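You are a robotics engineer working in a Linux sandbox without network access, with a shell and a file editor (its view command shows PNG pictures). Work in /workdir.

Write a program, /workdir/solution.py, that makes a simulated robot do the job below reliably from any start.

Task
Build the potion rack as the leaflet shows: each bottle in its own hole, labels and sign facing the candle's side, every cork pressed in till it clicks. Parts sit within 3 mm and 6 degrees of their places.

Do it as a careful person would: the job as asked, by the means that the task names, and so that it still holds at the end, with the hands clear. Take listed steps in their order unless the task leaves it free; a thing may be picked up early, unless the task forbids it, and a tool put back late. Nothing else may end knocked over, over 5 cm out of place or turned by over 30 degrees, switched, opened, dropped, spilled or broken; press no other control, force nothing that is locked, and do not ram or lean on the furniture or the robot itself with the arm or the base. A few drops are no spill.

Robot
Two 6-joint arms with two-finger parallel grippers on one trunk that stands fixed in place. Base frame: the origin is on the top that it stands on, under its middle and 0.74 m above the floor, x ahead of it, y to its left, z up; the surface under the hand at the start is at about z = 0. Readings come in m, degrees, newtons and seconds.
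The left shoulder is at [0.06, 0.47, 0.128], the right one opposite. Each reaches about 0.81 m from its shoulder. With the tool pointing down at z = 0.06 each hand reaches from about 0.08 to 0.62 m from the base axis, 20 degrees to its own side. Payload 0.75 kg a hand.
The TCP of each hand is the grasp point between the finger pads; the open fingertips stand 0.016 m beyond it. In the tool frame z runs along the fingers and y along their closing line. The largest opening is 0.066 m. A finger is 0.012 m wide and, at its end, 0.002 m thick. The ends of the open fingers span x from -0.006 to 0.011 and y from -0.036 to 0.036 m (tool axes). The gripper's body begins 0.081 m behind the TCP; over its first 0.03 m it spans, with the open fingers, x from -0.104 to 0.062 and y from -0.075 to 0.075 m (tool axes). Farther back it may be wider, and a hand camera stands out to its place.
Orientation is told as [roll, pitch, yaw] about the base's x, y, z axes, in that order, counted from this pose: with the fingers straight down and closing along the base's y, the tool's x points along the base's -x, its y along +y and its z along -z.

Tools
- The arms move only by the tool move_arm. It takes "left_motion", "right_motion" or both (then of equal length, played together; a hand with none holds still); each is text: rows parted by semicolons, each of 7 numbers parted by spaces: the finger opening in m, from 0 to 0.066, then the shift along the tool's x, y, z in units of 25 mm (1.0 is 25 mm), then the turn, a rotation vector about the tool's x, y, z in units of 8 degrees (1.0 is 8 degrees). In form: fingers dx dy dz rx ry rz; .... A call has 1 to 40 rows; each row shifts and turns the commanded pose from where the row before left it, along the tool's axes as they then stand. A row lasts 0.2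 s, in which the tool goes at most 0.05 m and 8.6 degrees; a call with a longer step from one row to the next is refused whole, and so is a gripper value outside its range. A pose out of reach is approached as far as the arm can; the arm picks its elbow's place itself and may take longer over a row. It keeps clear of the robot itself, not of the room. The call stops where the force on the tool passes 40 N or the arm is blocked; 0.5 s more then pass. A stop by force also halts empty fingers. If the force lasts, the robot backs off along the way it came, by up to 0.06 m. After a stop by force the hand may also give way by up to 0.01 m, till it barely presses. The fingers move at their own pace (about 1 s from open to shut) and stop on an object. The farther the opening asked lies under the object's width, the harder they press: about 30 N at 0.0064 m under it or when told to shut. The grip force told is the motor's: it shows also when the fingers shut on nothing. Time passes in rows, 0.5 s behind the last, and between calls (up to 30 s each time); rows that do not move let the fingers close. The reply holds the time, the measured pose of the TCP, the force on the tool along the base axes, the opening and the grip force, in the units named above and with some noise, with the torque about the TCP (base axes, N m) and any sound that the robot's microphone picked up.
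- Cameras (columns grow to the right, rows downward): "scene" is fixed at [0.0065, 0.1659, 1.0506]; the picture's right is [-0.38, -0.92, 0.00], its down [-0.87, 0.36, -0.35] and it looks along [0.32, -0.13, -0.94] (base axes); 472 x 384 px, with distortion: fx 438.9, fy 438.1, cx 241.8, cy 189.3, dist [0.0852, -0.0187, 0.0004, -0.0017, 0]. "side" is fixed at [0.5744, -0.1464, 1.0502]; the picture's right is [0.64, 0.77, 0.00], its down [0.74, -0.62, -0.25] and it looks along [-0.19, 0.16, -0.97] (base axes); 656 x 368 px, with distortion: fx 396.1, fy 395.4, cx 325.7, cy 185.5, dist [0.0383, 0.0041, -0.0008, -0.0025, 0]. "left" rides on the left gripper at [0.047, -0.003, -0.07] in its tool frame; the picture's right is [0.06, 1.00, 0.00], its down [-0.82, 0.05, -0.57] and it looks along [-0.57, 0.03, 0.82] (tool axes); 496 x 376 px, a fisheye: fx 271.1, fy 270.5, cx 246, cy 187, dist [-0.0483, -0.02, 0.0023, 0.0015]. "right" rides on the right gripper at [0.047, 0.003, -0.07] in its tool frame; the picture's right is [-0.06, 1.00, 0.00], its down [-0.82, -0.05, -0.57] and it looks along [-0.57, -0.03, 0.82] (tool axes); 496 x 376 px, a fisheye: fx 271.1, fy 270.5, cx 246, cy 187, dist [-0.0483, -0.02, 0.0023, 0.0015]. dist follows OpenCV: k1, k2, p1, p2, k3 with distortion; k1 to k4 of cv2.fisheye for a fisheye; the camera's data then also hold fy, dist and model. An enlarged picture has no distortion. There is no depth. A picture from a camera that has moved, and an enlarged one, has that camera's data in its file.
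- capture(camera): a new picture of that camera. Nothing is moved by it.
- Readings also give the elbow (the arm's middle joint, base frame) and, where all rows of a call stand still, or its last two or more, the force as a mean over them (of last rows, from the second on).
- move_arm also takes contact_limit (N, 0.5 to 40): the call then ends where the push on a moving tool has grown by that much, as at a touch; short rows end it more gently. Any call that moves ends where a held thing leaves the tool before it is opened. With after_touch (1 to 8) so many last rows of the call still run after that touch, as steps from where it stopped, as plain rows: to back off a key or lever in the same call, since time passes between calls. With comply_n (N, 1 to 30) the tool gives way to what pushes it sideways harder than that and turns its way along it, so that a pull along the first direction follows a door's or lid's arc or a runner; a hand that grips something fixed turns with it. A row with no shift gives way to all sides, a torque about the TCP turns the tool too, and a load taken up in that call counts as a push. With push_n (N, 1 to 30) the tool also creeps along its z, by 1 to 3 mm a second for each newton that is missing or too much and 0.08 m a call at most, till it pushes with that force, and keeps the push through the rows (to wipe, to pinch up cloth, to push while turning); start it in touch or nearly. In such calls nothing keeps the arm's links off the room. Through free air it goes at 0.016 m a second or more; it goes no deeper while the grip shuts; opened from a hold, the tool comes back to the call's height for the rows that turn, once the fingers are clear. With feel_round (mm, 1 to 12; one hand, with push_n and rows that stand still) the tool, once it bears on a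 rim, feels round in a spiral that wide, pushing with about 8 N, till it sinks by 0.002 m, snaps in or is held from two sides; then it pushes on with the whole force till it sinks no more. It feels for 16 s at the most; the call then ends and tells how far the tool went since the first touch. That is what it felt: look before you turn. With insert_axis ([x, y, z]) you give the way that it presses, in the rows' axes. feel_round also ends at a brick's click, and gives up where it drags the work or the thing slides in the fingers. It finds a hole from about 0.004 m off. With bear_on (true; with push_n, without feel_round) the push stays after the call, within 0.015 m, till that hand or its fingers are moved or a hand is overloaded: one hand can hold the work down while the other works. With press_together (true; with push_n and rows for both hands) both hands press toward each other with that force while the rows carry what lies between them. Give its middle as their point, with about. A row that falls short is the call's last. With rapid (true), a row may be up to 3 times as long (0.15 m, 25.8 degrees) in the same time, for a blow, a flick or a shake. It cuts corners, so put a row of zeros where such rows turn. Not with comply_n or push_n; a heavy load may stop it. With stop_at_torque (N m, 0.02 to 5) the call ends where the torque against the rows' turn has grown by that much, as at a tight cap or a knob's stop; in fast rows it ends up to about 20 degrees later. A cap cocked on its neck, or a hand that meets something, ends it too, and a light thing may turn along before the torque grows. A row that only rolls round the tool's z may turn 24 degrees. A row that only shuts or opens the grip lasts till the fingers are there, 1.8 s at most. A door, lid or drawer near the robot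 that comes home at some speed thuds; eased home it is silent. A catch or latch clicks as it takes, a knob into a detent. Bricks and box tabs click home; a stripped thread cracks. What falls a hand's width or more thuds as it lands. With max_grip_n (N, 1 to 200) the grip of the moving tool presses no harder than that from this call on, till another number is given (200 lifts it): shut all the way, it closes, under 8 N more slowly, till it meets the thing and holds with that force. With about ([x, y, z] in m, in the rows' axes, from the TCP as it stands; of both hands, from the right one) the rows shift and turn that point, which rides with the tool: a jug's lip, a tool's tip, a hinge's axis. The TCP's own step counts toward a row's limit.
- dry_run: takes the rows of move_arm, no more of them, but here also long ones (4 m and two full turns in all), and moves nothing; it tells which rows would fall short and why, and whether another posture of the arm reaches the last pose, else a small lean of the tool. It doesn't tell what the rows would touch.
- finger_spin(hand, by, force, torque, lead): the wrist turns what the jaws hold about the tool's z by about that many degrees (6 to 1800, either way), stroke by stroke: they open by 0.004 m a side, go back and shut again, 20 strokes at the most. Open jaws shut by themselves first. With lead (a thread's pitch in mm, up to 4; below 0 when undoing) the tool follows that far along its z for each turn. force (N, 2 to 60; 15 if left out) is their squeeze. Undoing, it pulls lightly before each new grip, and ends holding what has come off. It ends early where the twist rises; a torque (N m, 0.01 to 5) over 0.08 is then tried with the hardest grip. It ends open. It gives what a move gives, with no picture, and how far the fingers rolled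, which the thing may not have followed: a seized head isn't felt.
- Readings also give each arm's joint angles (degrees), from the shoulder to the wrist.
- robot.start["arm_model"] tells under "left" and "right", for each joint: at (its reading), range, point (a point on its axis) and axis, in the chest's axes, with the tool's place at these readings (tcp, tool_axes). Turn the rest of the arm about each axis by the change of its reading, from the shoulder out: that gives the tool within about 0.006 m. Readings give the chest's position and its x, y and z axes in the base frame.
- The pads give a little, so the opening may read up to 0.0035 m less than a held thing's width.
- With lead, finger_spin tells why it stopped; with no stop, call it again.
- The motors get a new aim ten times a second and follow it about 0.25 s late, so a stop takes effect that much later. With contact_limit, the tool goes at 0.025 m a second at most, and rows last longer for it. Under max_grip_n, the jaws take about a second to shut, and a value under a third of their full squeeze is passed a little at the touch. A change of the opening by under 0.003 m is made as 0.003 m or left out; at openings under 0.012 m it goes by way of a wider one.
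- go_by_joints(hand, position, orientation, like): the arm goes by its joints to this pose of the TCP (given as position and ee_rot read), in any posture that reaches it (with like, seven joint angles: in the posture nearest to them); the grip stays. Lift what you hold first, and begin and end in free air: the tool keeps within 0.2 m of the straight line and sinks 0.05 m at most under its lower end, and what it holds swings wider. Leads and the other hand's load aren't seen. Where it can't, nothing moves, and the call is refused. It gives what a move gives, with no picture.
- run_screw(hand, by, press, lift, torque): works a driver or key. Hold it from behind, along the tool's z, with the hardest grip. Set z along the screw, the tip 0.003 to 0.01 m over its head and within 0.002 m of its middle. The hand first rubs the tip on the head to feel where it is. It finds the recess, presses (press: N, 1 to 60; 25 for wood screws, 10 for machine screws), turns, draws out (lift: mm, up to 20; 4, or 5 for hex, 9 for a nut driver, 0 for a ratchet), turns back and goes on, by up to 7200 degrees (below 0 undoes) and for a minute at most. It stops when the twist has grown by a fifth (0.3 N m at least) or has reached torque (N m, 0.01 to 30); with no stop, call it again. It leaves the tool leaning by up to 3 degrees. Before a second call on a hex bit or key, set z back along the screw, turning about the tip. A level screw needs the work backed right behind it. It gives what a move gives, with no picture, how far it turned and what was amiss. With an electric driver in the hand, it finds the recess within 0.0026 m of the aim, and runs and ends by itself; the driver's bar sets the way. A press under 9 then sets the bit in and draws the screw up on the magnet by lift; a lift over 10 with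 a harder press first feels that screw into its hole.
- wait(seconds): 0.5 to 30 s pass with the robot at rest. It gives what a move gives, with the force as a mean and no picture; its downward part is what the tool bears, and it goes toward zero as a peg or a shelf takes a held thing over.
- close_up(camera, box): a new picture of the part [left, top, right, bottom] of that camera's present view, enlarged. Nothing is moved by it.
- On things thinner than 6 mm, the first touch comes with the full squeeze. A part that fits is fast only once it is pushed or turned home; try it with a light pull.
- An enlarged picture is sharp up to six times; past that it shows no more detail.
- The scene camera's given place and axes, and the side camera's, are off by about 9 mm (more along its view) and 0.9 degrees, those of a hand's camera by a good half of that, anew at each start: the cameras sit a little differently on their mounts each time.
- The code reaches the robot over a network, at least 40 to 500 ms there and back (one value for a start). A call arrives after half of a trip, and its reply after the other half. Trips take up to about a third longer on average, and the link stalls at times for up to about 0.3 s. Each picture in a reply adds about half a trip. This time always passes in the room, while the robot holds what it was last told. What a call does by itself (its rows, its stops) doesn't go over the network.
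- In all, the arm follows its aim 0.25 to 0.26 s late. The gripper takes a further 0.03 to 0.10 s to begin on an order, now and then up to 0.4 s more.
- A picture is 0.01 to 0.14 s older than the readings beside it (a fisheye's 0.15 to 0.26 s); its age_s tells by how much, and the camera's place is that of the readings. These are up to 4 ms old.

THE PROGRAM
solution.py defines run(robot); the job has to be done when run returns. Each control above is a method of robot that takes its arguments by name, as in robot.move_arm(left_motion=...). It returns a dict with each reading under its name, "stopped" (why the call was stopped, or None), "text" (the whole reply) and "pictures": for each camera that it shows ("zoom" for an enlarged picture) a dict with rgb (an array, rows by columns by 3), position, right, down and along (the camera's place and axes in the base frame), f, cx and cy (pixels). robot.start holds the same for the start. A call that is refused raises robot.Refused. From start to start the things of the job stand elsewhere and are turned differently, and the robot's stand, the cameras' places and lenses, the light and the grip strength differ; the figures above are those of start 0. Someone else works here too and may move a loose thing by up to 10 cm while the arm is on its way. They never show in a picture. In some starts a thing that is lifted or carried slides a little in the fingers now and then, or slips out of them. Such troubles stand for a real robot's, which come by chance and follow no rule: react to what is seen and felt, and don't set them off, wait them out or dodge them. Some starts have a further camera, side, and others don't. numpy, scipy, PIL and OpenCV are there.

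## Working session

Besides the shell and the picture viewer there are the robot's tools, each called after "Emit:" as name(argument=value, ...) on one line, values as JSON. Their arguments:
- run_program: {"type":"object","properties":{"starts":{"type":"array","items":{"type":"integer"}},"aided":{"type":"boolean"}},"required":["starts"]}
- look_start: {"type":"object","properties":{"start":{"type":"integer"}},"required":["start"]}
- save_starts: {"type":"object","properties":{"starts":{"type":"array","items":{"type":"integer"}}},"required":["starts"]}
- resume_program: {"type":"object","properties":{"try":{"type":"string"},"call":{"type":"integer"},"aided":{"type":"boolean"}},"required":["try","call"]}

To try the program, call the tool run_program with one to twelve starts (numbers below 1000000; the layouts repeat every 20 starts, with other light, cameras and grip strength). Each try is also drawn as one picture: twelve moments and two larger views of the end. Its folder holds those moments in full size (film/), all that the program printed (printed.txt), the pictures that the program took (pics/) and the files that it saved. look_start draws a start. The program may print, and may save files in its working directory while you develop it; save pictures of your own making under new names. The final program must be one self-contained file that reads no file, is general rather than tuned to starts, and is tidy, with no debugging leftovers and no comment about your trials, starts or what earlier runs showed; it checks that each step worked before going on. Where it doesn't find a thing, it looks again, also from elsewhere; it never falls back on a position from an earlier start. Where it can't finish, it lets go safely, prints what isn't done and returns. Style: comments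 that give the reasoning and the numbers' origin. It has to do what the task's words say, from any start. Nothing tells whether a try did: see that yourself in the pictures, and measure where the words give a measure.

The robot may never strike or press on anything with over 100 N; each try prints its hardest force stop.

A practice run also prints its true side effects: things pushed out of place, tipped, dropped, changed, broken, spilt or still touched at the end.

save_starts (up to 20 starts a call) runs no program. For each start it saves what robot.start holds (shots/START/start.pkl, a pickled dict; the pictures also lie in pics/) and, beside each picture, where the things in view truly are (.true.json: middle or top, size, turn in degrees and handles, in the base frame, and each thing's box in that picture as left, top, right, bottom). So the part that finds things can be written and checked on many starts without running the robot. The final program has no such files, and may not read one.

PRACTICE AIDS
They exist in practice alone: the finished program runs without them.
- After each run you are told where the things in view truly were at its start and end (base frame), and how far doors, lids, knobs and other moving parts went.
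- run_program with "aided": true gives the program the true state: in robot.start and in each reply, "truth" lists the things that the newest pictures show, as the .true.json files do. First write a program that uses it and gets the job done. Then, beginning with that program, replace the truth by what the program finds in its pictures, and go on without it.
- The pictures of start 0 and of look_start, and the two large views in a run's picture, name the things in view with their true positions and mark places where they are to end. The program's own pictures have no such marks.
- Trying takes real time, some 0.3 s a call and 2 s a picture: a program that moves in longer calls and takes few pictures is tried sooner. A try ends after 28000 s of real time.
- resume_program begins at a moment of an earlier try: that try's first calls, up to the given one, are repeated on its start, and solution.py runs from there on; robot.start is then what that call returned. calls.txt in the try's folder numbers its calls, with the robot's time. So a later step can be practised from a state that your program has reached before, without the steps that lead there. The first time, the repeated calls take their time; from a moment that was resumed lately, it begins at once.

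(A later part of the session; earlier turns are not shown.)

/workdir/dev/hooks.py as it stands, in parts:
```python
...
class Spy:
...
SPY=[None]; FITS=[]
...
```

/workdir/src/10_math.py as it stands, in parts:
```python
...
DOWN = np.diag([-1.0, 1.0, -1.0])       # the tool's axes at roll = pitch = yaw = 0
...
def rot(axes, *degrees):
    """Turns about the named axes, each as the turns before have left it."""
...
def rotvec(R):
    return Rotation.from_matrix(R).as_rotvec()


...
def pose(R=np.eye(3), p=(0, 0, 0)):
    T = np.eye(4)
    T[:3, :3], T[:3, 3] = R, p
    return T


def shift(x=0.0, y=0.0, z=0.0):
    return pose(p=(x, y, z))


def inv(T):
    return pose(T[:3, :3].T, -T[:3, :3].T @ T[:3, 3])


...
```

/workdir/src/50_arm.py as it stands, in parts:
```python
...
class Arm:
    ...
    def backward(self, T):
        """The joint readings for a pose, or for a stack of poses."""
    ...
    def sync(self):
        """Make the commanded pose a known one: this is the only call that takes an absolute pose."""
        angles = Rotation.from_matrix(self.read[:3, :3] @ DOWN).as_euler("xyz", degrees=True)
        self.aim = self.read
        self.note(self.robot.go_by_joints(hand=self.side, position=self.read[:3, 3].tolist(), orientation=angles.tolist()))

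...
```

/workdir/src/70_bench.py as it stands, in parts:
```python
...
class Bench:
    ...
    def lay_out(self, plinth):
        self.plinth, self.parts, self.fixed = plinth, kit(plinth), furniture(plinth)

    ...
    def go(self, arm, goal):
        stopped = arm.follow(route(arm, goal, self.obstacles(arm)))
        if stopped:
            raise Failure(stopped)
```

```bash
cd /workdir && cat dev/hooks.py dev/lib.py dev/e5.py dev/e6.py dev/e7.py dev/meas.py build.py ov.py mont.py summ2.py; python summ2.py | head -150
```

```text
import pickle, os, time
np.set_printoptions(precision=3,suppress=True,linewidth=200)
def fmt(d): return np.r_[np.degrees(d[:3]),d[3:]*1000].round(2)
class Spy:
    def __init__(s,robot,n=0): s.r=robot; s.n=n; s.start=robot.start; s.Refused=robot.Refused; s.truth={}; s.last=robot.start
    def __getattr__(s,name):
        def call(**k):
            r=getattr(s.r,name)(**k); s.n+=1; s.last=r
            if r.get('stopped'): print('   [%d] STOP %s'%(s.n,r['stopped'][:150]))
            snd=[l for l in r['text'].split('\n') if 'sound' in l or 'heard' in l]
            if snd: print('   [%d]'%s.n,snd)
            return r
        return call
SPY=[None]; FITS=[]
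def draw(view,fits,label=''):
    im=np.clip(view.rgb,0,255).astype('u1').copy()
    for f in fits:
        k=0
        for o in f.outlines:
            if o.view is view:
                for p,ok in zip(view.project(apply(f.T,o.local)),f.found[k:k+len(o)]):
                    cv2.circle(im,tuple((p*8).astype(int).tolist()),7,(0,255,0) if ok else (255,0,255),-1,cv2.LINE_AA,3)
            k+=len(o)
    cv2.putText(im,label,(4,16),0,.55,(255,255,0),1,cv2.LINE_AA)
    return im
def snap(fit,label,view=None):
    os.makedirs('ov',exist_ok=True); FITS.append(0)
    v=view or (fit.outlines[0].view if fit.outlines else None)
    if v is not None: cv2.imwrite('ov/%03d_%s.jpg'%(SPY[0].n,label.replace(' ','_')),draw(v,[fit] if fit else [],'%d %s %.2f'%(SPY[0].n,label,fit.support if fit else 0))[...,::-1])
def truth(name,near=None):
    tr=[t for t in (SPY[0].last.get('truth') or []) if name in t['name']]
    if near is not None: tr=sorted(tr,key=lambda t:np.linalg.norm(np.array(t['centre'])-near))[:1]
    return [(t['centre'],t['yaw'],t['tilt']) for t in tr]
def state_of(b):
    return dict(n=SPY[0].n,plinth=b.plinth,arms=[{k:(v.name if k=='held' and v is not None else v) for k,v in a.__dict__.items() if k not in('robot','calibration')} for a in b.arms],
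        parts=[{k:v for k,v in p.__dict__.items() if k not in('kind','shape','hosts','place')} for p in b.parts],extra=getattr(b,'extra',None))
def checkpoint(b,name):
    pickle.dump(state_of(b),open('ck_%s.pkl'%name,'wb')); print('CHECKPOINT',name,'call',SPY[0].n)
def restore(robot,path):
    S=pickle.load(open(path,'rb')); SPY[0]=robot=Spy(robot,S['n']); b=Bench.__new__(Bench); b.lay_out(S['plinth']); b.arms=[]; b.extra=S['extra']
    for p,d in zip(b.parts,S['parts']): p.__dict__.update(d)
    for d in S['arms']:
        a=Arm.__new__(Arm); a.__dict__.update(d); a.robot=robot; a.held=([p for p in b.parts if p.name==d['held']]+[None])[0]; b.arms.append(a)
    return b
def part(b,name): return [p for p in b.parts if p.name==name][0]
def aided_start(robot,cols=('green','purple','red','blue')):
    SPY[0]=robot=Spy(robot); b=Bench(robot); tr=robot.start['truth']; c=[t for t in tr if 'plinth' in t['name']][0]['centre']; P=shift(c[0],c[1],.021); b.lay_out(P)
    cols=iter(cols); corks=iter([p for p in b.parts if p.kind is CORK_KIND])
    for t in tr:
        T=pose(rot('z',t['yaw']+90),t['centre'][:2]+[t['foot_top_z'][0]]) if 'yaw' in t else None
        if 'bottle' in t['name']: part(b,next(cols)+' bottle').T=T
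        if 'cork' in t['name']: next(corks).T=T
        if 'candle' in t['name']: part(b,'candle').T=T
    FIX=Shape().add(PLINTH).add(SHELF,SHELF_AT).add(BOARD,BOARD_AT).add(SIGN,SIGN_AT).add(END,END_AT[1]).add(END,END_AT[-1]).done()
    for a in b.arms: a.sync(); b.go(a,a.home)
    for a in b.arms:
        s=a.sign; C=Calibration(a); a.fingers(.03); f=C.sight(a.look(apply(a.T,[[0,0,0.0]]),0.04),fingers_shape(a.opening),np.eye(4),True); a.fingers(.066)
        for x,y,yaw,t,roll,d in((-.035,.06,0,20,-10,.26),(-.035,.06,0,0,-30,.28),(-.035,.06,-60,40,0,.3),(-.035,.06,-90,20,0,.28),(-.035,.06,80,-5,0,.28),(.1,.24,20,10,0,.3),(-.1,.26,-30,0,0,.33)):
            b.travel(a,a.eye_on(apply(P,(x,s*y,0)),rot('zyx',s*yaw,-t,s*roll)@DOWN,d,8)); f=C.sight(a.look(),FIX,P); print(round(f.support,2),end=' ')
    print(); return b
def plan1(b,p):
    t=time.time(); c,m=best_move(b.arms,Stand(b,p,p.T),Stand(b,p,b.plinth@p.place,p.kind.entry+.028)); print(p.name,'plan',round(c,2),m and (m.arm.side,Rotation.from_matrix(m.grasp.T[:3,:3]@DOWN).as_euler('ZYX',degrees=True).round(),m.start.opening,m.end.opening),round(time.time()-t,2)); return m
def said(a): return ' | '.join(l for l in a.reply['text'].split('\n') if not re.match(r'(clock|left_|right_|chest)',l))[:300]
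import re
def check(b,a,p):
    v=pictures_of(a,apply(p.T,p.shape.points),.02); placed=[x for x in b.parts if x.placed and x is not p]; rack=Shape().add(PLINTH)
    for x in placed: rack.add(x.shape,x.place)
    r=locate(rack.done(),b.plinth,spread(.5,2.5),v,b.screens(a,v[0],*placed)); T=r.T@p.place
    f=locate(p.shape,T,spread(2,1.5),v,b.screens(a,v[0],p)); snap(f,'check '+p.name); print('   CHECK',p.name,round(r.support,2),round(f.support,2),fmt(gap(f.T,T)),fmt(np.sqrt(np.diag(f.cov))))
_locate=locate; LOG=[]
def _name(s):
    for n,x in dict(PLINTH=PLINTH,SHELF=SHELF,END=END,SIGN=SIGN,CORK=CORK,CANDLE=CANDLE,BOARD=BOARD,**BOTTLES).items():
        if s is x: return n
    return s.__dict__
def locate(shape,guess,cov,views,others=(),starts=None,keep=2):
    f=_locate(shape,guess,cov,views,others,starts,keep); os.makedirs('log',exist_ok=True); LOG.append(0); import sys
    pickle.dump(dict(n=SPY[0].n,by=sys._getframe(1).f_code.co_name,shape=_name(shape),guess=guess,cov=cov,views=[(v.picture,v.T,v.white,v.scale) for v in views],others=[(_name(s),T) for s,T in others],starts=starts,keep=keep,T=f.T,support=f.support),open('log/%04d_%03d.pkl'%(len(LOG),SPY[0].n),'wb'))
    return f
import glob,pickle,json,sys,os
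sys.path.insert(0,'/workdir')
import numpy as np
np.set_printoptions(precision=4,suppress=True,linewidth=200)
for _f in sorted(glob.glob('/workdir/src/*.py')): exec(compile(open(_f).read(),_f,'exec'))
from mont import mont
def campose(c): return pose(np.array([c['right'],c['down'],c['along']]).T,c['position'])
def draw(view,fits,scale=1):
    im=np.clip(view.rgb,0,255).astype('u1').copy()
    if scale!=1: im=cv2.resize(im,None,fx=scale,fy=scale,interpolation=cv2.INTER_CUBIC)
    for f in fits:
        k=0
        for o in f.outlines:
            if o.view is view:
                for p,ok in zip(view.project(apply(f.T,o.local)),f.found[k:k+len(o)]):
                    cv2.circle(im,tuple(((p+.5)*scale*8-4).astype(int).tolist()),8,(0,255,0) if ok else (255,0,255),-1,cv2.LINE_AA,3)
            k+=len(o)
    return im
class FakeRobot:
    def __init__(s,start): s.start=start
def mkview(arm,q,opening,pic):
    v=View(pic,arm.model(q)@arm.mount(),arm.white); v.q,v.opening,v.mount,v.picture=q,opening,arm.mount(),pic; return v
def fmt(d): return np.r_[np.degrees(d[:3]),d[3:]*1000].round(2)
def loadpic(f):
    from PIL import Image
    d=json.load(open(f.replace('.png','.json'))); d['rgb']=np.array(Image.open(f).convert('RGB')); return d
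def loadarm(ck,i):
    S=pickle.load(open(ck,'rb')); a=Arm.__new__(Arm); a.__dict__.update(S['arms'][i]); return a,S
def _shape(n):
    if isinstance(n,str): return BOTTLES[n] if n in BOTTLES else globals()[n]
    s=Shape(); s.__dict__.update(n); return s
def loadlog(run,pred=lambda d:True):
    out=[]
    for f in sorted(glob.glob('/workdir/runs/%s*/log/*.pkl'%run)):
        d=pickle.load(open(f,'rb')); d['name']=d['shape'] if isinstance(d['shape'],str) else 'other'
        if pred(d):
            d['shape']=_shape(d['shape']); d['views']=[View(*v) for v in d['views']]; d['others']=[(_shape(n),T) for n,T in d['others']]; out.append(d)
    return out
def run(robot):
    b=restore(robot,'/workdir/runs/012_start0/ck_hover.pkl'); a=b.arms[0]; a.trail=TRAIL.copy(); a.free=False
    G=raised(a.T,.03); a.move(raised(G,.035)); a.move(G)
    for j,st,n in((2,0,5),(2,.1,10),(2,-.1,16)):
        aim=a.backward(a.aim); p0=a.read[:3,3].copy(); out=[]; print('joint',j,'lag',(aim-a.q).round(2))
        for k in range(n):
            aim[j]+=st; a.play([a.forward(aim)]); print((1000*(a.read[:3,3]-p0)@rot('z',a.q[0])).round(1),a.reply['right_ee_rot'],a.reply['right_joint angles'],a.q[[1,2,4]].round(2))
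def run(robot):
    b=restore(robot,'/workdir/runs/023_start0/ck_bottles.pkl')
    for p in b.parts[7:]:
        m=plan1(b,p); pick(b,m,p); checkpoint(b,p.name.replace(' ','_'))
        if p.kind is CORK_KIND: p.kind.entry=.008
        try: set_in(b,m,p)
        except Failure as e: print(e); return
        check(b,m.arm,p)
    checkpoint(b,'all')
def rows_for(a,aims):
    rows=[];A=a.aim
    for T in aims:
        st=inv(A)@T; rows.append(" ".join(f"{x:.5f}" for x in (a.grip,*st[:3,3]/.025,*np.degrees(rotvec(st[:3,:3]))/8))); A=T
    return "; ".join(rows)
def run(robot):
    b=restore(robot,'/workdir/runs/023_start0/ck_bottles.pkl'); p=b.parts[7]; m=plan1(b,p); a=m.arm; T=m.start.T@m.grasp.T
    b.go(b.arms[0],b.arms[0].home); legs=route(a,T@shift(z=-.06),b.obstacles(a)); print([(len(l),l[-1][:3,3].round(3),a.joints_for(l[-1]).round()) for l in legs]); print(SPY[0].dry_run(left_motion=rows_for(a,[a.to_read(x) for x in sum(legs,[])[::2]]))['text']); a.follow(legs); print(a.reply['text'][:520]); print('aim',a.aim[:3,3],a.backward(a.aim)); print(fmt(gap(a.T,T@shift(z=-.06))),a.q, a.backward(T))
    r=SPY[0].dry_run(left_motion=rows_for(a,[a.to_read(x) for x in line(a.T,T,.02,5)])); print(r['text']); print(r.keys())
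from lib import *
def measure(build,p,sd,items,names,cov=spread(.5,3),widths=(6,4,3,2,1.5,1,1,1),rimonly=False):
    """items: (view, T, others)"""
    p=np.array(p,float); p0=p.copy(); n=len(p); Ts=[locate(build(p),T,cov*2,[v],o).T for v,T,o in items]; Pi=np.linalg.inv(cov)
    for wd in widths:
        sh=build(p); pert=[build(p+np.eye(n)[k]*.01).edges for k in range(n)]; N=np.diag(1/np.array(sd)**2); b=-N@(p-p0); back=[]; Fs=[]
        for (v,T0,oth),T in zip(items,Ts):
            F=Fit.__new__(Fit); F.T=T; o=Outline(v,sh,T,oth,count=500); J,off,w=F.match(o,wd); Jp=[]
            for E in pert:
                E=E[o.index]; Jp.append(((v.project(apply(T,E[:,:3]+o.t[:,None]*(E[:,3:6]-E[:,:3])))-o.pixels)*o.normal).sum(1)/.01)
            J=np.c_[J,np.array(Jp).T]; ww=w/(1+(off/wd)**2)*(o.rim if rimonly else 1); A=J.T@(J*ww[:,None]); g=J.T@(ww*off)
            A[:6,:6]+=Pi; g[:6]-=Pi@gap(T,T0); Ai=np.linalg.inv(A[:6,:6]); N+=A[6:,6:]-A[6:,:6]@Ai@A[:6,6:]; b+=g[6:]-A[6:,:6]@Ai@g[:6]; back.append((Ai,A[:6,6:],g[:6]))
            F.outlines=[o]; F.found=(w>.2)&(abs(off)<1.5); Fs.append(F)
        d=np.linalg.solve(N,b); p=p+d; Ts=[nudge(T,Ai@(g-B@d)) for T,(Ai,B,g) in zip(Ts,back)]
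    s=np.sqrt(np.diag(np.linalg.inv(N)))
    print(' '.join('%s=%.2f(%.2f)'%a for a in zip(names.split(),p,s)))
    for F,T,it in zip(Fs,Ts,items): print('   found %.2f'%F.found.mean(),fmt(gap(T,it[1])))
    return [draw(it[0],[F]) for it,F in zip(items,Fs)]
import glob,sys
parts=[open(f).read() for f in sorted(glob.glob('/workdir/src/*.py'))]+[open('/workdir/dev/'+f).read() for f in sys.argv[1:]]
open('/workdir/solution.py','w').write('\n'.join(parts))
import sys,glob
from mont import mont
d=sorted(glob.glob('/workdir/runs/%s*'%sys.argv[1]))[-1]
import re
fs=[f for f in sorted(glob.glob(d+'/ov/*.jpg'),key=lambda f:int(f.split('/')[-1].split('_')[0])) if len(sys.argv)<5 or re.search(sys.argv[4],f.split('/')[-1])]
if len(sys.argv)>5: fs=eval('fs[%s]'%sys.argv[5])
print(len(fs)); mont(fs,'/workdir/pics/m.png',int(sys.argv[2]),float(sys.argv[3]),['']*len(fs))
import sys
from PIL import Image, ImageDraw
def mont(files,out,cols=3,scale=1.0,labels=None):
    ims=[Image.open(f).convert('RGB') if isinstance(f,str) else Image.fromarray(f) for f in files]
    ims=[i.resize((int(i.width*scale),int(i.height*scale)),Image.LANCZOS) for i in ims]
    w=max(i.width for i in ims);h=max(i.height for i in ims)
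    W=Image.new('RGB',(w*min(cols,len(ims)),h*((len(ims)+cols-1)//cols)))
    for k,i in enumerate(ims):
        t=labels[k] if labels else (files[k].split('/')[-1] if isinstance(files[k],str) else str(k))
        ImageDraw.Draw(i).text((3,3),t,fill=(255,255,0))
        W.paste(i,((k%cols)*w,(k//cols)*h))
    W.save(out)
if __name__=='__main__':
    mont(sys.argv[4:],sys.argv[1],int(sys.argv[2]),float(sys.argv[3]))
import pickle, json, glob, numpy as np
for s in range(20):
    th={}
    for f in glob.glob(f'shots/{s}/pics/*.true.json'):
        for t in json.load(open(f))['things']:
            th[(t['name'],tuple(t['centre']))]=t
    P=[t for t in th.values() if 'plinth' in t['name']][0]
    o=f"{s} P{P['centre'][:2]} y{P['yaw']:.0f} "
    for k in sorted(th):
        t=th[k]
        if t['name'] in('potion bottle','resin candle','cork stopper'):
            o+=f"{ {'p':'B','r':'K','c':'c'}[t['name'][0]]}({t['centre'][0]*1000:.0f},{t['centre'][1]*1000:.0f}"+(f",z{t['centre'][2]*1000:.0f} y{t['yaw']:.0f} T{t['tilt']}" if t['tilt'] else '')+') '
    print(o)
0 P[0.335, -0.015] y-90 c(171,-88) c(219,-275) c(305,-228) c(374,200) B(211,-394) B(264,260) B(486,-163) B(574,299) K(563,-291) 
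1 P[0.335, -0.015] y-90 c(166,-18) c(285,156) c(437,-94) c(454,-268) B(109,-123) B(357,-336) B(471,232) B(599,247) K(460,-378,z8 y-180 T90) 
2 P[0.285, -0.065] y-90 c(205,262) c(255,87) c(353,-188) c(444,-321) B(92,-140) B(277,-384) B(407,130) B(545,264) K(343,-345) 
3 P[0.335, -0.015] y-90 c(105,49) c(394,-287) c(421,-83) c(421,191) B(316,-231) B(512,-405) B(580,322) B(591,251) K(469,-185) 
4 P[0.335, -0.065] y-90 c(334,-223) c(398,-366) c(419,298) c(572,226) B(231,-435,z15 y-136 T90) B(236,254) B(295,-388) B(314,290,z36 y29 T19) K(339,-305) 
5 P[0.335, -0.015] y-90 c(149,-90) c(512,309) c(519,-262) c(577,-267) B(155,-353,z15 y108 T90) B(276,282) B(414,-147) B(489,204) K(405,-270) 
6 P[0.335, -0.015] y-90 c(268,-148) c(352,240) c(402,234) c(423,-163) B(144,225,z15 y75 T90) B(258,-310) B(495,233) B(587,-270) K(553,-368) 
7 P[0.335, -0.015] y-90 c(125,-102) c(272,133) c(406,-111) c(558,299) B(285,-192) B(384,239) B(393,160) B(394,-314) K(269,-331) 
8 P[0.335, -0.015] y-90 c(273,252) c(286,375) c(307,-314) c(484,-215) B(131,251,z15 y-8 T90) B(244,-264) B(244,147) B(351,-165) K(194,-209) 
9 P[0.285, -0.065] y-90 c(313,-216) c(346,-246) c(356,239) c(492,304) B(96,-126) B(169,121) B(222,120) B(331,-297) K(402,-223) 
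10 P[0.335, -0.065] y-90 c(170,-173) c(195,113) c(389,-355) c(411,110) B(124,34) B(296,201) B(384,-262) B(448,-207) K(343,-310) 
11 P[0.335, -0.015] y-90 c(170,50) c(215,-178) c(225,-283) c(419,202) B(284,159) B(331,-252) B(567,264) B(572,-320) K(571,-267) 
12 P[0.285, -0.065] y-90 c(171,-228) c(304,94) c(345,-307) c(404,200) B(166,-379) B(208,-280) B(223,308,z15 y-36 T90) B(299,322,z16 y-102 T87) K(357,-247) 
13 P[0.335, -0.015] y-90 c(151,57) c(242,257) c(454,-334) c(547,-260) B(300,202) B(416,240) B(430,-162) B(568,-319) K(250,-304) 
14 P[0.335, -0.015] y-90 c(133,-340) c(181,-251) c(215,128) c(576,248) B(147,-211,z15 y29 T90) B(361,304) B(369,143) B(420,-118) K(394,-325) 
15 P[0.335, -0.015] y-90 c(214,-231) c(230,168) c(303,137) c(377,-337) B(106,-95) B(133,84) B(315,364,z15 y-121 T90) B(512,-384) K(423,-104) 
16 P[0.335, -0.015] y-90 c(197,-332) c(351,354,z10 y-100 T180) c(452,241) c(497,-382) B(246,-391) B(283,253) B(418,-256) B(541,271) K(285,-205) 
17 P[0.335, -0.015] y-90 c(127,104) c(331,297) c(453,-273) c(496,-259) B(83,-252) B(379,-288) B(392,178) B(395,294) K(244,-319) 
18 P[0.335, -0.015] y-90 c(327,-171) c(407,122) c(460,-275) c(474,307) B(369,180) B(397,-221) B(591,322) B(592,-313) K(217,-201) 
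19 P[0.285, -0.065] y-90 c(163,121) c(245,-228) c(372,-313) c(392,174) B(264,-364) B(293,-233) B(351,245) B(391,310,z15 y128 T90) K(361,-439,z10 y-1 T87) 
```

View /workdir/start0/pics/000_side.png

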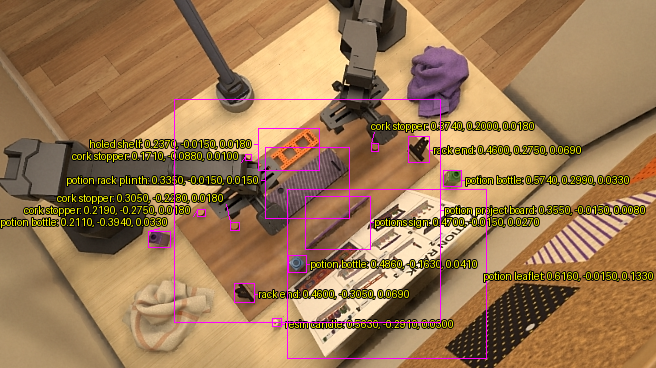

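```bash
cd /workdir && cat > dev/e7.py <<'EOF'
def rows_for(a,aims):
    rows=[];A=a.aim
    for T in aims:
        st=inv(A)@T; rows.append(" ".join(f"{x:.5f}" for x in (a.grip,*st[:3,3]/.025,*np.degrees(rotvec(st[:3,:3]))/8))); A=T
    return "; ".join(rows)
def run(robot):
    SPY[0]=robot=Spy(robot); b=Bench(robot); b.lay_out(shift(.335,-.015,.021))
    for a in b.arms: a.sync(); b.go(a,a.home)
    a=b.arms[1]; out=[]; k=0
    for y in (0.3,0.2,0.1,0.0,-0.06):
      for z in (0.04,0.2):
        for yaw in (0,-90,-180,90):
            R=rot('z',yaw)@DOWN
            xs=np.arange(.28,-.03,-.01)
            aims=[pose(rot('z',yaw/2)@DOWN,(.28,y,z))]+[pose(R,(x,y,z)) for x in xs]
            r=robot.dry_run(left_motion=rows_for(a,aims)); t=r['text']
            m=re.search(r'row (\d+)',t)
            if k<2 and m: print(t); k+=1
            n=int(m.group(1)) if m else None
            print(y,z,yaw,None if n is None else (round(xs[max(n-2,0)],2),a.backward(aims[n-1]).round().tolist(),t[m.end():m.end()+70]))
    print(robot.start['arm_model'])
EOF
python build.py hooks.py e7.py
```

```text
(no output)
```

Emit:
run_program(starts=[0], aided=true)

```text
start 0: the program ran to its end; ended at 16 s after 44 calls; force stops 0; side effects: none; picture: runs/027_start0/film.png
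truly, at the start (base frame, m): rack end middle [0.46, 0.275, 0.069], turned -90.0 degrees; rack end middle [0.46, -0.305, 0.069], turned -90.0 degrees; holed shelf middle [0.237, -0.015, 0.018], turned -90.0 degrees; potion bottle middle [0.574, 0.299, 0.033], turned -45.0 degrees; potion bottle middle [0.211, -0.394, 0.033], turned -139.0 degrees; potion bottle middle [0.264, 0.26, 0.041], turned 153.0 degrees; potion bottle middle [0.486, -0.163, 0.041], turned -86.0 degrees; potions sign middle [0.47, -0.015, 0.027], turned -90.0 degrees; resin candle middle [0.563, -0.291, 0.03], turned 22.0 degrees; cork stopper middle [0.171, -0.088, 0.01], turned 13.0 degrees; cork stopper middle [0.219, -0.275, 0.018], turned 14.0 degrees; cork stopper middle [0.374, 0.2, 0.018], turned 121.0 degrees; cork stopper middle [0.305, -0.228, 0.018], turned 58.0 degrees; potion rack plinth middle [0.335, -0.015, 0.015], turned -90.0 degrees; potion project board middle [0.355, -0.015, 0.008], turned -90.0 degrees; potion leaflet middle [0.616, -0.015, 0.133], turned -90.0 degrees
truly, at the end (base frame, m): rack end middle [0.46, 0.275, 0.069], turned -90.0 degrees; rack end middle [0.46, -0.305, 0.069], turned -90.0 degrees; holed shelf middle [0.237, -0.015, 0.018], turned -90.0 degrees; potion bottle middle [0.574, 0.299, 0.033], turned -45.0 degrees; potion bottle middle [0.211, -0.394, 0.033], turned -139.0 degrees; potion bottle middle [0.264, 0.26, 0.041], turned 153.0 degrees; potion bottle middle [0.486, -0.163, 0.041], turned -86.0 degrees; potions sign middle [0.47, -0.015, 0.027], turned -90.0 degrees; resin candle middle [0.563, -0.291, 0.03], turned 22.0 degrees; cork stopper middle [0.171, -0.088, 0.01], turned 13.0 degrees; cork stopper middle [0.219, -0.275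, 0.018], turned 14.0 degrees; cork stopper middle [0.374, 0.2, 0.018], turned 121.0 degrees; cork stopper middle [0.305, -0.228, 0.018], turned 58.0 degrees; purple t-shirt middle [0.333, 0.479, 0.032], its own corners (two of the hem, then the upper outer ends) [[0.254, 0.475, 0.001], [0.326, 0.483, 0.001], [0.382, 0.381, 0.001], [0.278, 0.556, 0.001]], the middle of its top edge [0.417, 0.457, 0.005], 20% lying open; cotton napkin middle [0.354, -0.488, 0.023], its own corners [[0.36, -0.498, 0.001], [0.314, -0.585, 0.001], [0.379, -0.514, 0.001], [0.401, -0.366, 0.001]], 21% lying open; potion rack plinth middle [0.335, -0.015, 0.015], turned -90.0 degrees
1, 22, 23, 24, 25, 26, 27, 28, 29, ')
-0.06 0.04 -90 (np.float64(0.18), [-77.0, 35.0, 47.0, 0.0, 78.0, 13.0], ', 13, 14, 15, 16, 17, 18, 19, 20, 21, 22, 23, 24, 25, 26, 27, 28, 29, ')
-0.06 0.04 -180 (np.float64(0.18), [-77.0, 35.0, 47.0, 0.0, 78.0, 103.0], ', 13, 14, 15, 16, 17, 18, 19, 20, 21, 22, 23, 24, 25, 26, 27, 28, 29, ')
-0.06 0.04 90 (np.float64(0.18), [-77.0, 35.0, 47.0, 0.0, 78.0, -167.0], ', 13, 14, 15, 16, 17, 18, 19, 20, 21, 22, 23, 24, 25, 26, 27, 28, 29, ')
-0.06 0.2 0 (np.float64(0.28), [-67.0, 25.0, 0.0, 0.0, 115.0, -67.0], ', 2, 3, 4, 5, 6, 7, 8, 9, 10, 11, 12, 13, 14, 15, 16, 17, 18, 19, 20, ')
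-0.06 0.2 -90 (np.float64(0.28), [-67.0, 25.0, 0.0, 0.0, 115.0, -22.0], ', 2, 3, 4, 5, 6, 7, 8, 9, 10, 11, 12, 13, 14, 15, 16, 17, 18, 19, 20, ')
-0.06 0.2 -180 (np.float64(0.28), [-67.0, 25.0, 0.0, 0.0, 115.0, 23.0], ', 2, 3, 4, 5, 6, 7, 8, 9, 10, 11, 12, 13, 14, 15, 16, 17, 18, 19, 20, ')
-0.06 0.2 90 (np.float64(0.28), [-67.0, 25.0, 0.0, 0.0, 115.0, -112.0], ', 2, 3, 4, 5, 6, 7, 8, 9, 10, 11, 12, 13, 14, 15, 16, 17, 18, 19, 20, ')
{'left': {'at': [51.45, 14.74, 0.0, 71.92, -0.01, 93.95, 51.36], 'range': [[-175.0, 175.0], [-104.0, 70.0], [0.0, 0.0], [2.0, 178.0], [-175.0, 175.0], [-105.0, 126.0], [-175.0, 175.0]], 'point': [[0.06, 0.47, -0.048], [0.06, 0.47, 0.0], [0.06, 0.47, 0.0], [0.1434, 0.3653, 0.275], [0.2679, 0.2091, 0.2867], [0.3301, 0.131, 0.2925], [0.3294, 0.1319, 0.1878]], 'axis': [[0.0, 0.0, -1.0], [0.7821, 0.6231, 0.0], [0.0, 0.0, 0.0], [0.7821, 0.6231, 0.0], [-0.6221, 0.7808, -0.0583], [0.7821, 0.6231, 0.0001], [0.0065, -0.0084, 0.9999]], 'slides': [False, False, False, False, False, False, False], 'tcp': [0.3288, 0.1327, 0.0928], 'tool_axes': [[-1.0, 0.0009, 0.0058], [0.0009, 1.0, 0.0084], [-0.0058, 0.0084, -0.9999]]}, 'right': {'at': [51.09, 12.66, 0.0, 74.9, -0.01, 93.18, 50.99], 'range': [[-175.0, 175.0], [-104.0, 70.0], [0.0, 0.0], [2.0, 178.0], [-175.0, 175.0], [-105.0, 126.0], [-175.0, 175.0]], 'point': [[0.06, -0.47, -0.048], [0.06, -0.47, 0.0], [0.06, -0.47, 0.0], [0.1378, -0.3736, 0.2797], [0.2633, -0.2182, 0.2882], [0.326, -0.1404, 0.2925], [0.3252, -0.1415, 0.1877]], 'axis': [[0.0, 0.0, 1.0], [-0.7781, 0.6281, 0.0], [0.0, 0.0, 0.0], [-0.7781, 0.6281, 0.0], [0.6275, 0.7774, 0.0426], [-0.7781, 0.6281, -0.0001], [-0.008, -0.01, -0.9999]], 'slides': [False, False, False, False, False, False, False], 'tcp': [0.3245, -0.1424, 0.0928], 'tool_axes': [[-1.0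, -0.0009, 0.0072], [-0.001, 1.0, -0.01], [-0.0072, -0.01, -0.9999]]}}
```

```bash
cd /workdir && head -c 5000 runs/027_start0/printed.txt | cut -c1-900
```

```text
left hand would fall short: row 21, 22, 23, 24, 25, 26, 27, 28, 29, 30, 31, 32, 33 (row 21: the arm would meet the robot's body; short by 0.01 m and 0.0 degrees; no clear posture reaches the last pose from here)
0.3 0.04 0 (np.float64(0.09), [-80.0, 102.0, 140.0, 0.0, 51.0, -80.0], ', 22, 23, 24, 25, 26, 27, 28, 29, 30, 31, 32, 33 (row 21: the arm woul')
left hand would fall short: row 21, 22, 23, 24, 25, 26, 27, 28, 29, 30, 31, 32, 33 (row 21: the arm would meet the robot's body; short by 0.011 m and 0.0 degrees; no clear posture reaches the last pose from here)
0.3 0.04 -90 (np.float64(0.09), [-80.0, 102.0, 140.0, 0.0, 51.0, 10.0], ', 22, 23, 24, 25, 26, 27, 28, 29, 30, 31, 32, 33 (row 21: the arm woul')
0.3 0.04 -180 (np.float64(0.09), [-80.0, 102.0, 140.0, 0.0, 51.0, 100.0], ', 22, 23, 24, 25, 26, 27, 28, 29, 30, 31, 32, 33 (row 21: the arm woul')
0.3 0.04 90 (np.float64(0.09), [-80.0, 102.0, 140.0, 0.0, 51.0, -170.0], ', 22, 23, 24, 25, 26, 27, 28, 29, 30, 31, 32, 33 (row 21: the arm woul')
0.3 0.2 0 (np.float64(0.09), [-80.0, 115.0, 116.0, 0.0, 89.0, -80.0], ', 22, 23, 24, 25, 26, 27, 28, 29, 30, 31, 32, 33 (row 21: the arm woul')
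0.3 0.2 -90 (np.float64(0.09), [-80.0, 115.0, 116.0, 0.0, 89.0, 10.0], ', 22, 23, 24, 25, 26, 27, 28, 29, 30, 31, 32, 33 (row 21: the arm woul')
0.3 0.2 -180 (np.float64(0.09), [-80.0, 115.0, 116.0, 0.0, 89.0, 100.0], ', 22, 23, 24, 25, 26, 27, 28, 29, 30, 31, 32, 33 (row 21: the arm woul')
0.3 0.2 90 (np.float64(0.09), [-80.0, 115.0, 116.0, 0.0, 89.0, -170.0], ', 22, 23, 24, 25, 26, 27, 28, 29, 30, 31, 32, 33 (row 21: the arm woul')
0.2 0.04 0 (np.float64(0.12), [-77.0, 82.0, 121.0, 0.0, 50.0, -77.0], ', 19, 20, 21, 22, 23, 24, 25, 26, 27, 28, 29, 30, 31, 32, 33 (row 18: ')
0.2 0.04 -90 (np.float64(0.12), [-77.0, 82.0, 121.0, 0.0, 50.0, 13.0], ', 19, 20, 21, 22, 23, 24, 25, 26, 27, 28, 29, 30, 31, 32, 33 (row 18: ')
0.2 0.04 -180 (np.float64(0.12), [-77.0, 82.0, 121.0, 0.0, 50.0, 103.0], ', 19, 20, 21, 22, 23, 24, 25, 26, 27, 28, 29, 30, 31, 32, 33 (row 18: ')
0.2 0.04 90 (np.float64(0.12), [-77.0, 82.0, 121.0, 0.0, 50.0, -167.0], ', 19, 20, 21, 22, 23, 24, 25, 26, 27, 28, 29, 30, 31, 32, 33 (row 18: ')
0.2 0.2 0 (np.float64(0.12), [-77.0, 94.0, 100.0, 0.0, 84.0, -77.0], ', 19, 20, 21, 22, 23, 24, 25, 26, 27, 28, 29, 30, 31, 32, 33 (row 18: ')
0.2 0.2 -90 (np.float64(0.12), [-77.0, 94.0, 100.0, 0.0, 84.0, 13.0], ', 19, 20, 21, 22, 23, 24, 25, 26, 27, 28, 29, 30, 31, 32, 33 (row 18: ')
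0.2 0.2 -180 (np.float64(0.12), [-77.0, 94.0, 100.0, 0.0, 84.0, 103.0], ', 19, 20, 21, 22, 23, 24, 25, 26, 27, 28, 29, 30, 31, 32, 33 (row 18: ')
0.2 0.2 90 (np.float64(0.12), [-77.0, 94.0, 100.0, 0.0, 84.0, -167.0], ', 19, 20, 21, 22, 23, 24, 25, 26, 27, 28, 29, 30, 31, 32, 33 (row 18: ')
0.1 0.04 0 (np.float64(0.14), [-78.0, 65.0, 99.0, 0.0, 56.0, -78.0], ', 17, 18, 19, 20, 21, 22, 23, 24, 25, 26, 27, 28, 29, 30, 31, 32, 33 (')
0.1 0.04 -90 (np.float64(0.14), [-78.0, 65.0, 99.0, 0.0, 56.0, 12.0], ', 17, 18, 19, 20, 21, 22, 23, 24, 25, 26, 27, 28, 29, 30, 31, 32, 33 (')
0.1 0.04 -180 (np.float64(0.14), [-78.0, 65.0, 99.0, 0.0, 56.0, 102.0], ', 17, 18, 19, 20, 21, 22, 23, 24, 25, 26, 27, 28, 29, 30, 31, 32, 33 (')
0.1 0.04 90 (np.float64(0.14), [-78.0, 65.0, 99.0, 0.0, 56.0, -168.0], ', 17, 18, 19, 20, 21, 22, 23, 24, 25, 26, 27, 28, 29, 30, 31, 32, 33 (')
0.1 0.2 0 (np.float64(0.14), [-78.0, 75.0, 79.0, 0.0, 85.0, -78.0], ', 17, 18, 19, 20, 21, 22, 23, 24, 25, 26, 27, 28, 29, 30, 31, 32, 33 (')
0.1 0.2 -90 (np.float64(0.14), [-78.0, 75.0, 79.0, 0.0, 85.0, 12.0], ', 17, 18, 19, 20, 21, 22, 23, 24, 25, 26, 27, 28, 29, 30, 31, 32, 33 (')
0.1 0.2 -180 (np.float64(0.14), [-78.0, 75.0, 79.0, 0.0, 85.0, 102.0], ', 17, 18, 19, 20, 21, 22, 23, 24, 25, 26, 27, 28, 29, 30, 31, 32, 33 (')
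0.1 0.2 90 (np.float64(0.14), [-78.0, 75.0, 79.0, 0.0, 85.0, -168.0], ', 17, 18, 19, 20, 21, 22, 23, 24, 25, 26, 27, 28, 29, 30, 31, 32, 33 (')
0.0 0.04 0 (np.float64(0.16), [-78.0, 48.0, 71.0, 0.0, 67.0, -78.0], ', 15, 16, 17, 18, 19, 20, 21, 22, 23, 24, 25, 26, 27, 28, 29, 30, 31, ')
0.0 0.04 -90 (np.float64(0.16), [-78.0, 48.0, 71.0, 0.0, 67.0, 12.0], ', 15, 16, 17, 18, 19, 20, 21, 22, 23, 24, 25, 26, 27, 28, 29, 30, 31, ')
0.0 0.04 -180 (np.float64(0.16), [-78.0, 48.0, 71.0, 0.0, 67.0, 102.0], ', 15, 16, 17, 18, 19, 20, 21, 22, 23, 24, 25, 26, 27, 28, 29, 30, 31, ')
0.0 0.04 90 (np.float64(0.16), [-78.0, 48.0, 71.0, 0.0, 67.0, -168.0], ', 15, 16, 17, 18, 19, 20, 21, 22, 23, 24, 25, 26, 27, 28, 29, 30, 31, ')
0.0 0.2 0 (np.float64(0.16), [-78.0, 54.0, 49.0, 0.0, 95.0, -78.0], ', 15, 16, 17, 18, 19, 20, 21, 22, 23, 24, 25, 26, 27, 28, 29, 30, 31, ')
0.0 0.2 -90 (np.float64(0.16), [-78.0, 54.0, 49.0, 0.0, 95.0, 12.0], ', 15, 16, 17, 18, 19, 20, 21, 22, 23, 24, 25, 26, 27, 28, 29, 30, 31, ')
0.0 0.2 -180 (np.float64(0.16), [-78.0, 54.0, 49.0, 0.0, 95.0, 102.0], ', 15, 16, 17, 18, 19, 20, 21, 22, 23, 24, 25, 26, 27, 28, 29, 30, 31, ')
0.0 0.2 90 (np.float64(0.16), [-78.0, 54.0, 49.0, 0.0, 95.0, -168.0], ', 15, 16, 17, 18
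```

```bash
cd /workdir && cat > dev/e7.py <<'EOF'
def rows_for(a,aims):
    rows=[];A=a.aim
    for T in aims:
        st=inv(A)@T; rows.append(" ".join(f"{x:.5f}" for x in (a.grip,*st[:3,3]/.025,*np.degrees(rotvec(st[:3,:3]))/8))); A=T
    return "; ".join(rows)
def run(robot):
    SPY[0]=robot=Spy(robot); b=Bench(robot); b.lay_out(shift(.335,-.015,.021))
    for a in b.arms: a.sync(); b.go(a,a.home)
    a=b.arms[0]; out=[]; k=0
    for y in (-.47,-.4,-0.34,-0.25,-0.12,0.0,0.06):
      for z in (0.015,0.12):
        o=[]
        for lean in (-20,0,15,30,45):
          for yaw in (0,90):
            R=rot('yz',lean,yaw)@DOWN
            xs=np.arange(.3,-.01,-.01)
            aims=[pose(R,(.28,-.3,.15)),pose(R,(.3,y,z))]+[pose(R,(x,y,z)) for x in xs]
            r=robot.dry_run(right_motion=rows_for(a,aims)); t=r['text']
            m=re.search(r'\(row (\d+): ([^;]*)',t)
            n=int(m.group(1)) if m else None
            o.append('-' if n is None else '%d/%d:%.2f %s %s'%(lean,yaw,xs[max(n-3,0)],a.backward(aims[n-1]).round().astype(int)[:3].tolist(),'' if 'body' in m.group(2) else m.group(2)[:25]))
        print(y,z,' | '.join(o))
EOF
python build.py hooks.py e7.py
```

```text
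(no output)
```

Emit:
run_program(starts=[0], aided=true)

```text
start 0: the program ran to its end; ended at 28 s after 144 calls; force stops 0; side effects: none; picture: runs/028_start0/film.png
truly, at the start (base frame, m): rack end middle [0.46, 0.275, 0.069], turned -90.0 degrees; rack end middle [0.46, -0.305, 0.069], turned -90.0 degrees; holed shelf middle [0.237, -0.015, 0.018], turned -90.0 degrees; potion bottle middle [0.574, 0.299, 0.033], turned -45.0 degrees; potion bottle middle [0.211, -0.394, 0.033], turned -139.0 degrees; potion bottle middle [0.264, 0.26, 0.041], turned 153.0 degrees; potion bottle middle [0.486, -0.163, 0.041], turned -86.0 degrees; potions sign middle [0.47, -0.015, 0.027], turned -90.0 degrees; resin candle middle [0.563, -0.291, 0.03], turned 22.0 degrees; cork stopper middle [0.171, -0.088, 0.01], turned 13.0 degrees; cork stopper middle [0.219, -0.275, 0.018], turned 14.0 degrees; cork stopper middle [0.374, 0.2, 0.018], turned 121.0 degrees; cork stopper middle [0.305, -0.228, 0.018], turned 58.0 degrees; potion rack plinth middle [0.335, -0.015, 0.015], turned -90.0 degrees; potion project board middle [0.355, -0.015, 0.008], turned -90.0 degrees; potion leaflet middle [0.616, -0.015, 0.133], turned -90.0 degrees
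truly, at the end (base frame, m): rack end middle [0.46, 0.275, 0.069], turned -90.0 degrees; rack end middle [0.46, -0.305, 0.069], turned -90.0 degrees; holed shelf middle [0.237, -0.015, 0.018], turned -90.0 degrees; potion bottle middle [0.574, 0.299, 0.033], turned -45.0 degrees; potion bottle middle [0.211, -0.394, 0.033], turned -139.0 degrees; potion bottle middle [0.264, 0.26, 0.041], turned 153.0 degrees; potion bottle middle [0.486, -0.163, 0.041], turned -86.0 degrees; potions sign middle [0.47, -0.015, 0.027], turned -90.0 degrees; resin candle middle [0.563, -0.291, 0.03], turned 22.0 degrees; cork stopper middle [0.171, -0.088, 0.01], turned 13.0 degrees; cork stopper middle [0.219, -0.275, 0.018], turned 14.0 degrees; cork stopper middle [0.374, 0.2, 0.018], turned 121.0 degrees; cork stopper middle [0.305, -0.228, 0.018], turned 58.0 degrees; purple t-shirt middle [0.333, 0.479, 0.032], its own corners (two of the hem, then the upper outer ends) [[0.254, 0.475, 0.001], [0.326, 0.483, 0.001], [0.382, 0.381, 0.001], [0.278, 0.556, 0.001]], the middle of its top edge [0.417, 0.457, 0.005], 20% lying open; cotton napkin middle [0.354, -0.488, 0.023], its own corners [[0.36, -0.498, 0.001], [0.314, -0.585, 0.001], [0.379, -0.514, 0.001], [0.401, -0.366, 0.001]], 21% lying open; potion rack plinth middle [0.335, -0.015, 0.015], turned -90.0 degrees
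22, 135]  | 0/90:0.08 [81, 122, 135]  | 15/0:0.03 [81, 121, 136]  | 15/90:0.03 [81, 121, 136]  | - | - | - | -
-0.25 0.015 -20/0:0.17 [79, 84, 134]  | -20/90:0.17 [79, 84, 134]  | 0/0:0.10 [80, 87, 133]  | 0/90:0.10 [80, 87, 133]  | 15/0:0.05 [79, 85, 134]  | 15/90:0.05 [79, 85, 134]  | 30/0:-0.00 [80, 81, 135]  | 30/90:-0.00 [80, 81, 135]  | - | -
-0.25 0.12 -20/0:0.17 [79, 99, 123]  | -20/90:0.17 [79, 99, 123]  | 0/0:0.10 [80, 101, 122]  | 0/90:0.10 [80, 101, 122]  | 15/0:0.05 [79, 100, 123]  | 15/90:0.05 [79, 100, 123]  | 30/0:-0.00 [80, 98, 125]  | 30/90:0.01 [77, 98, 125]  | - | -
-0.12 0.015 -20/0:0.20 [78, 64, 106]  | -20/90:0.20 [78, 64, 106]  | 0/0:0.13 [79, 66, 105]  | 0/90:0.13 [79, 66, 105]  | 15/0:0.08 [78, 65, 106]  | 15/90:0.08 [78, 65, 106]  | 30/0:0.03 [79, 62, 107]  | 30/90:0.04 [77, 62, 106]  | - | -
-0.12 0.12 -20/0:0.20 [78, 75, 97]  | -20/90:0.20 [78, 75, 97]  | 0/0:0.13 [79, 76, 96]  | 0/90:0.13 [79, 76, 96]  | 15/0:0.08 [78, 75, 97]  | 15/90:0.08 [78, 75, 97]  | 30/0:0.03 [79, 74, 99]  | 30/90:0.04 [77, 73, 99]  | - | -
0.0 0.015 -20/0:0.23 [78, 45, 73]  | -20/90:0.23 [78, 45, 73]  | 0/0:0.16 [78, 46, 73]  | 0/90:0.16 [78, 46, 73]  | 15/0:0.11 [78, 45, 73]  | 15/90:0.11 [78, 45, 73]  | 30/0:0.06 [78, 44, 74]  | 30/90:0.08 [76, 43, 72]  | 45/0:0.04 [76, 40, 73]  | 45/90:0.08 [71, 38, 70] 
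0.0 0.12 -20/0:0.23 [78, 52, 64]  | -20/90:0.23 [78, 52, 64]  | 0/0:0.16 [78, 53, 63]  | 0/90:0.16 [78, 53, 63]  | 15/0:0.11 [78, 52, 64]  | 15/90:0.11 [78, 52, 64]  | 30/0:0.06 [78, 52, 66]  | 30/90:0.06 [78, 52, 66]  | 45/0:0.30 [51, 12, 0] joint 5 at its end (1 is  | 45/90:0.30 [51, 12, 0] joint 5 at its end (1 is 
0.06 0.015 -20/0:0.25 [77, 33, 50]  | -20/90:0.24 [78, 33, 51]  | 0/0:0.18 [77, 34, 49]  | 0/90:0.18 [77, 34, 49]  | 15/0:0.30 [61, 8, 0] joint 2 at its end (1 is  | 15/90:0.30 [61, 8, 0] joint 2 at its end (1 is  | 30/0:0.30 [57, 5, 0] joint 2 at its end (1 is  | 30/90:0.30 [57, 5, 0] joint 2 at its end (1 is  | 45/0:0.30 [54, 2, 0] joint 2 at its end (1 is  | 45/90:0.30 [54, 2, 0] joint 2 at its end (1 is 
0.06 0.12 -20/0:0.25 [77, 37, 38]  | -20/90:0.24 [78, 38, 39]  | 0/0:0.30 [66, 18, 0] the arm is stretched | 0/90:0.30 [66, 18, 0] the arm is stretched | 15/0:0.30 [61, 17, 0] the arm is stretched | 15/90:0.30 [61, 17, 0] the arm is stretched | 30/0:0.30 [57, 15, 0] the arm is stretched | 30/90:0.30 [57, 15, 0] the arm is stretched | 45/0:0.30 [54, 12, 0] joint 5 at its end (1 is  | 45/90:0.30 [54, 12, 0] joint 5 at its end (1 is
```

```bash
cd /workdir && cat runs/028_start0/printed.txt | cut -c1-420
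```

```text
-0.47 0.015 -20/0:0.25 [0, 106, 153]  | -20/90:0.27 [0, 100, 149]  | 0/0:0.19 [0, 107, 150]  | 0/90:0.22 [0, 99, 145]  | 15/0:0.18 [0, 95, 144]  | 15/90:0.21 [0, 89, 138]  | 30/0:0.17 [0, 83, 138]  | 30/90:0.20 [0, 79, 132]  | 45/0:0.17 [0, 71, 131]  | 45/90:0.20 [0, 67, 124] 
-0.47 0.12 -20/0:0.12 [180, 158, 145]  | -20/90:0.16 [0, 151, 145]  | 0/0:0.12 [0, 142, 141]  | 0/90:0.15 [0, 133, 139]  | 15/0:0.12 [0, 127, 138]  | 15/90:0.15 [0, 119, 135]  | 30/0:0.12 [0, 112, 135]  | 30/90:0.13 [0, 110, 134]  | 45/0:0.12 [0, 99, 133]  | 45/90:0.15 [0, 93, 128] 
-0.4 0.015 -20/0:0.24 [32, 103, 151]  | -20/90:0.26 [28, 99, 148]  | 0/0:0.19 [28, 102, 147]  | 0/90:0.22 [24, 96, 142]  | 15/0:0.18 [22, 92, 141]  | 15/90:0.21 [19, 87, 136]  | 30/0:0.17 [18, 82, 136]  | 30/90:0.19 [17, 79, 132]  | 45/0:0.16 [16, 71, 131]  | 45/90:0.19 [14, 67, 125] 
-0.4 0.12 -20/0:0.14 [81, 138, 143]  | -20/90:0.14 [81, 138, 143]  | 0/0:0.11 [54, 134, 139]  | 0/90:0.12 [49, 132, 139]  | 15/0:0.12 [32, 121, 136]  | 15/90:0.09 [41, 128, 139]  | 30/0:0.12 [24, 109, 133]  | 30/90:0.08 [30, 118, 138]  | 45/0:0.12 [19, 96, 131]  | 45/90:0.14 [18, 93, 128] 
-0.34 0.015 -20/0:0.20 [61, 99, 148]  | -20/90:0.18 [68, 101, 150]  | 0/0:0.17 [50, 97, 143]  | 0/90:0.13 [62, 102, 147]  | 15/0:0.16 [41, 90, 138]  | 15/90:0.12 [49, 95, 144]  | 30/0:0.15 [34, 80, 134]  | 30/90:0.11 [41, 85, 140]  | 45/0:0.14 [30, 70, 130]  | 45/90:0.10 [36, 74, 136] 
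-0.34 0.12 -20/0:0.15 [81, 121, 137]  | -20/90:0.15 [81, 121, 137]  | 0/0:0.08 [81, 122, 135]  | 0/90:0.08 [81, 122, 135]  | 15/0:0.03 [81, 121, 136]  | 15/90:0.03 [81, 121, 136]  | - | - | - | -
-0.25 0.015 -20/0:0.17 [79, 84, 134]  | -20/90:0.17 [79, 84, 134]  | 0/0:0.10 [80, 87, 133]  | 0/90:0.10 [80, 87, 133]  | 15/0:0.05 [79, 85, 134]  | 15/90:0.05 [79, 85, 134]  | 30/0:-0.00 [80, 81, 135]  | 30/90:-0.00 [80, 81, 135]  | - | -
-0.25 0.12 -20/0:0.17 [79, 99, 123]  | -20/90:0.17 [79, 99, 123]  | 0/0:0.10 [80, 101, 122]  | 0/90:0.10 [80, 101, 122]  | 15/0:0.05 [79, 100, 123]  | 15/90:0.05 [79, 100, 123]  | 30/0:-0.00 [80, 98, 125]  | 30/90:0.01 [77, 98, 125]  | - | -
-0.12 0.015 -20/0:0.20 [78, 64, 106]  | -20/90:0.20 [78, 64, 106]  | 0/0:0.13 [79, 66, 105]  | 0/90:0.13 [79, 66, 105]  | 15/0:0.08 [78, 65, 106]  | 15/90:0.08 [78, 65, 106]  | 30/0:0.03 [79, 62, 107]  | 30/90:0.04 [77, 62, 106]  | - | -
-0.12 0.12 -20/0:0.20 [78, 75, 97]  | -20/90:0.20 [78, 75, 97]  | 0/0:0.13 [79, 76, 96]  | 0/90:0.13 [79, 76, 96]  | 15/0:0.08 [78, 75, 97]  | 15/90:0.08 [78, 75, 97]  | 30/0:0.03 [79, 74, 99]  | 30/90:0.04 [77, 73, 99]  | - | -
0.0 0.015 -20/0:0.23 [78, 45, 73]  | -20/90:0.23 [78, 45, 73]  | 0/0:0.16 [78, 46, 73]  | 0/90:0.16 [78, 46, 73]  | 15/0:0.11 [78, 45, 73]  | 15/90:0.11 [78, 45, 73]  | 30/0:0.06 [78, 44, 74]  | 30/90:0.08 [76, 43, 72]  | 45/0:0.04 [76, 40, 73]  | 45/90:0.08 [71, 38, 70] 
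0.0 0.12 -20/0:0.23 [78, 52, 64]  | -20/90:0.23 [78, 52, 64]  | 0/0:0.16 [78, 53, 63]  | 0/90:0.16 [78, 53, 63]  | 15/0:0.11 [78, 52, 64]  | 15/90:0.11 [78, 52, 64]  | 30/0:0.06 [78, 52, 66]  | 30/90:0.06 [78, 52, 66]  | 45/0:0.30 [51, 12, 0] joint 5 at its end (1 is  | 45/90:0.30 [51, 12, 0] joint 5 at its end (1 is 
0.06 0.015 -20/0:0.25 [77, 33, 50]  | -20/90:0.24 [78, 33, 51]  | 0/0:0.18 [77, 34, 49]  | 0/90:0.18 [77, 34, 49]  | 15/0:0.30 [61, 8, 0] joint 2 at its end (1 is  | 15/90:0.30 [61, 8, 0] joint 2 at its end (1 is  | 30/0:0.30 [57, 5, 0] joint 2 at its end (1 is  | 30/90:0.30 [57, 5, 0] joint 2 at its end (1 is  | 45/0:0.30 [54, 2, 0] joint 2 at its end (1 is  | 45/90:0.30 [54, 2, 0] joint 2 at its end (1 is 
0.06 0.12 -20/0:0.25 [77, 37, 38]  | -20/90:0.24 [78, 38, 39]  | 0/0:0.30 [66, 18, 0] the arm is stretched | 0/90:0.30 [66, 18, 0] the arm is stretched | 15/0:0.30 [61, 17, 0] the arm is stretched | 15/90:0.30 [61, 17, 0] the arm is stretched | 30/0:0.30 [57, 15, 0] the arm is stretched | 30/90:0.30 [57, 15, 0] the arm is stretched | 45/0:0.30 [54, 12, 0] joint 5 at its end (1 is  | 45/90:0.30 [54, 12, 0] joint 5 at 
```

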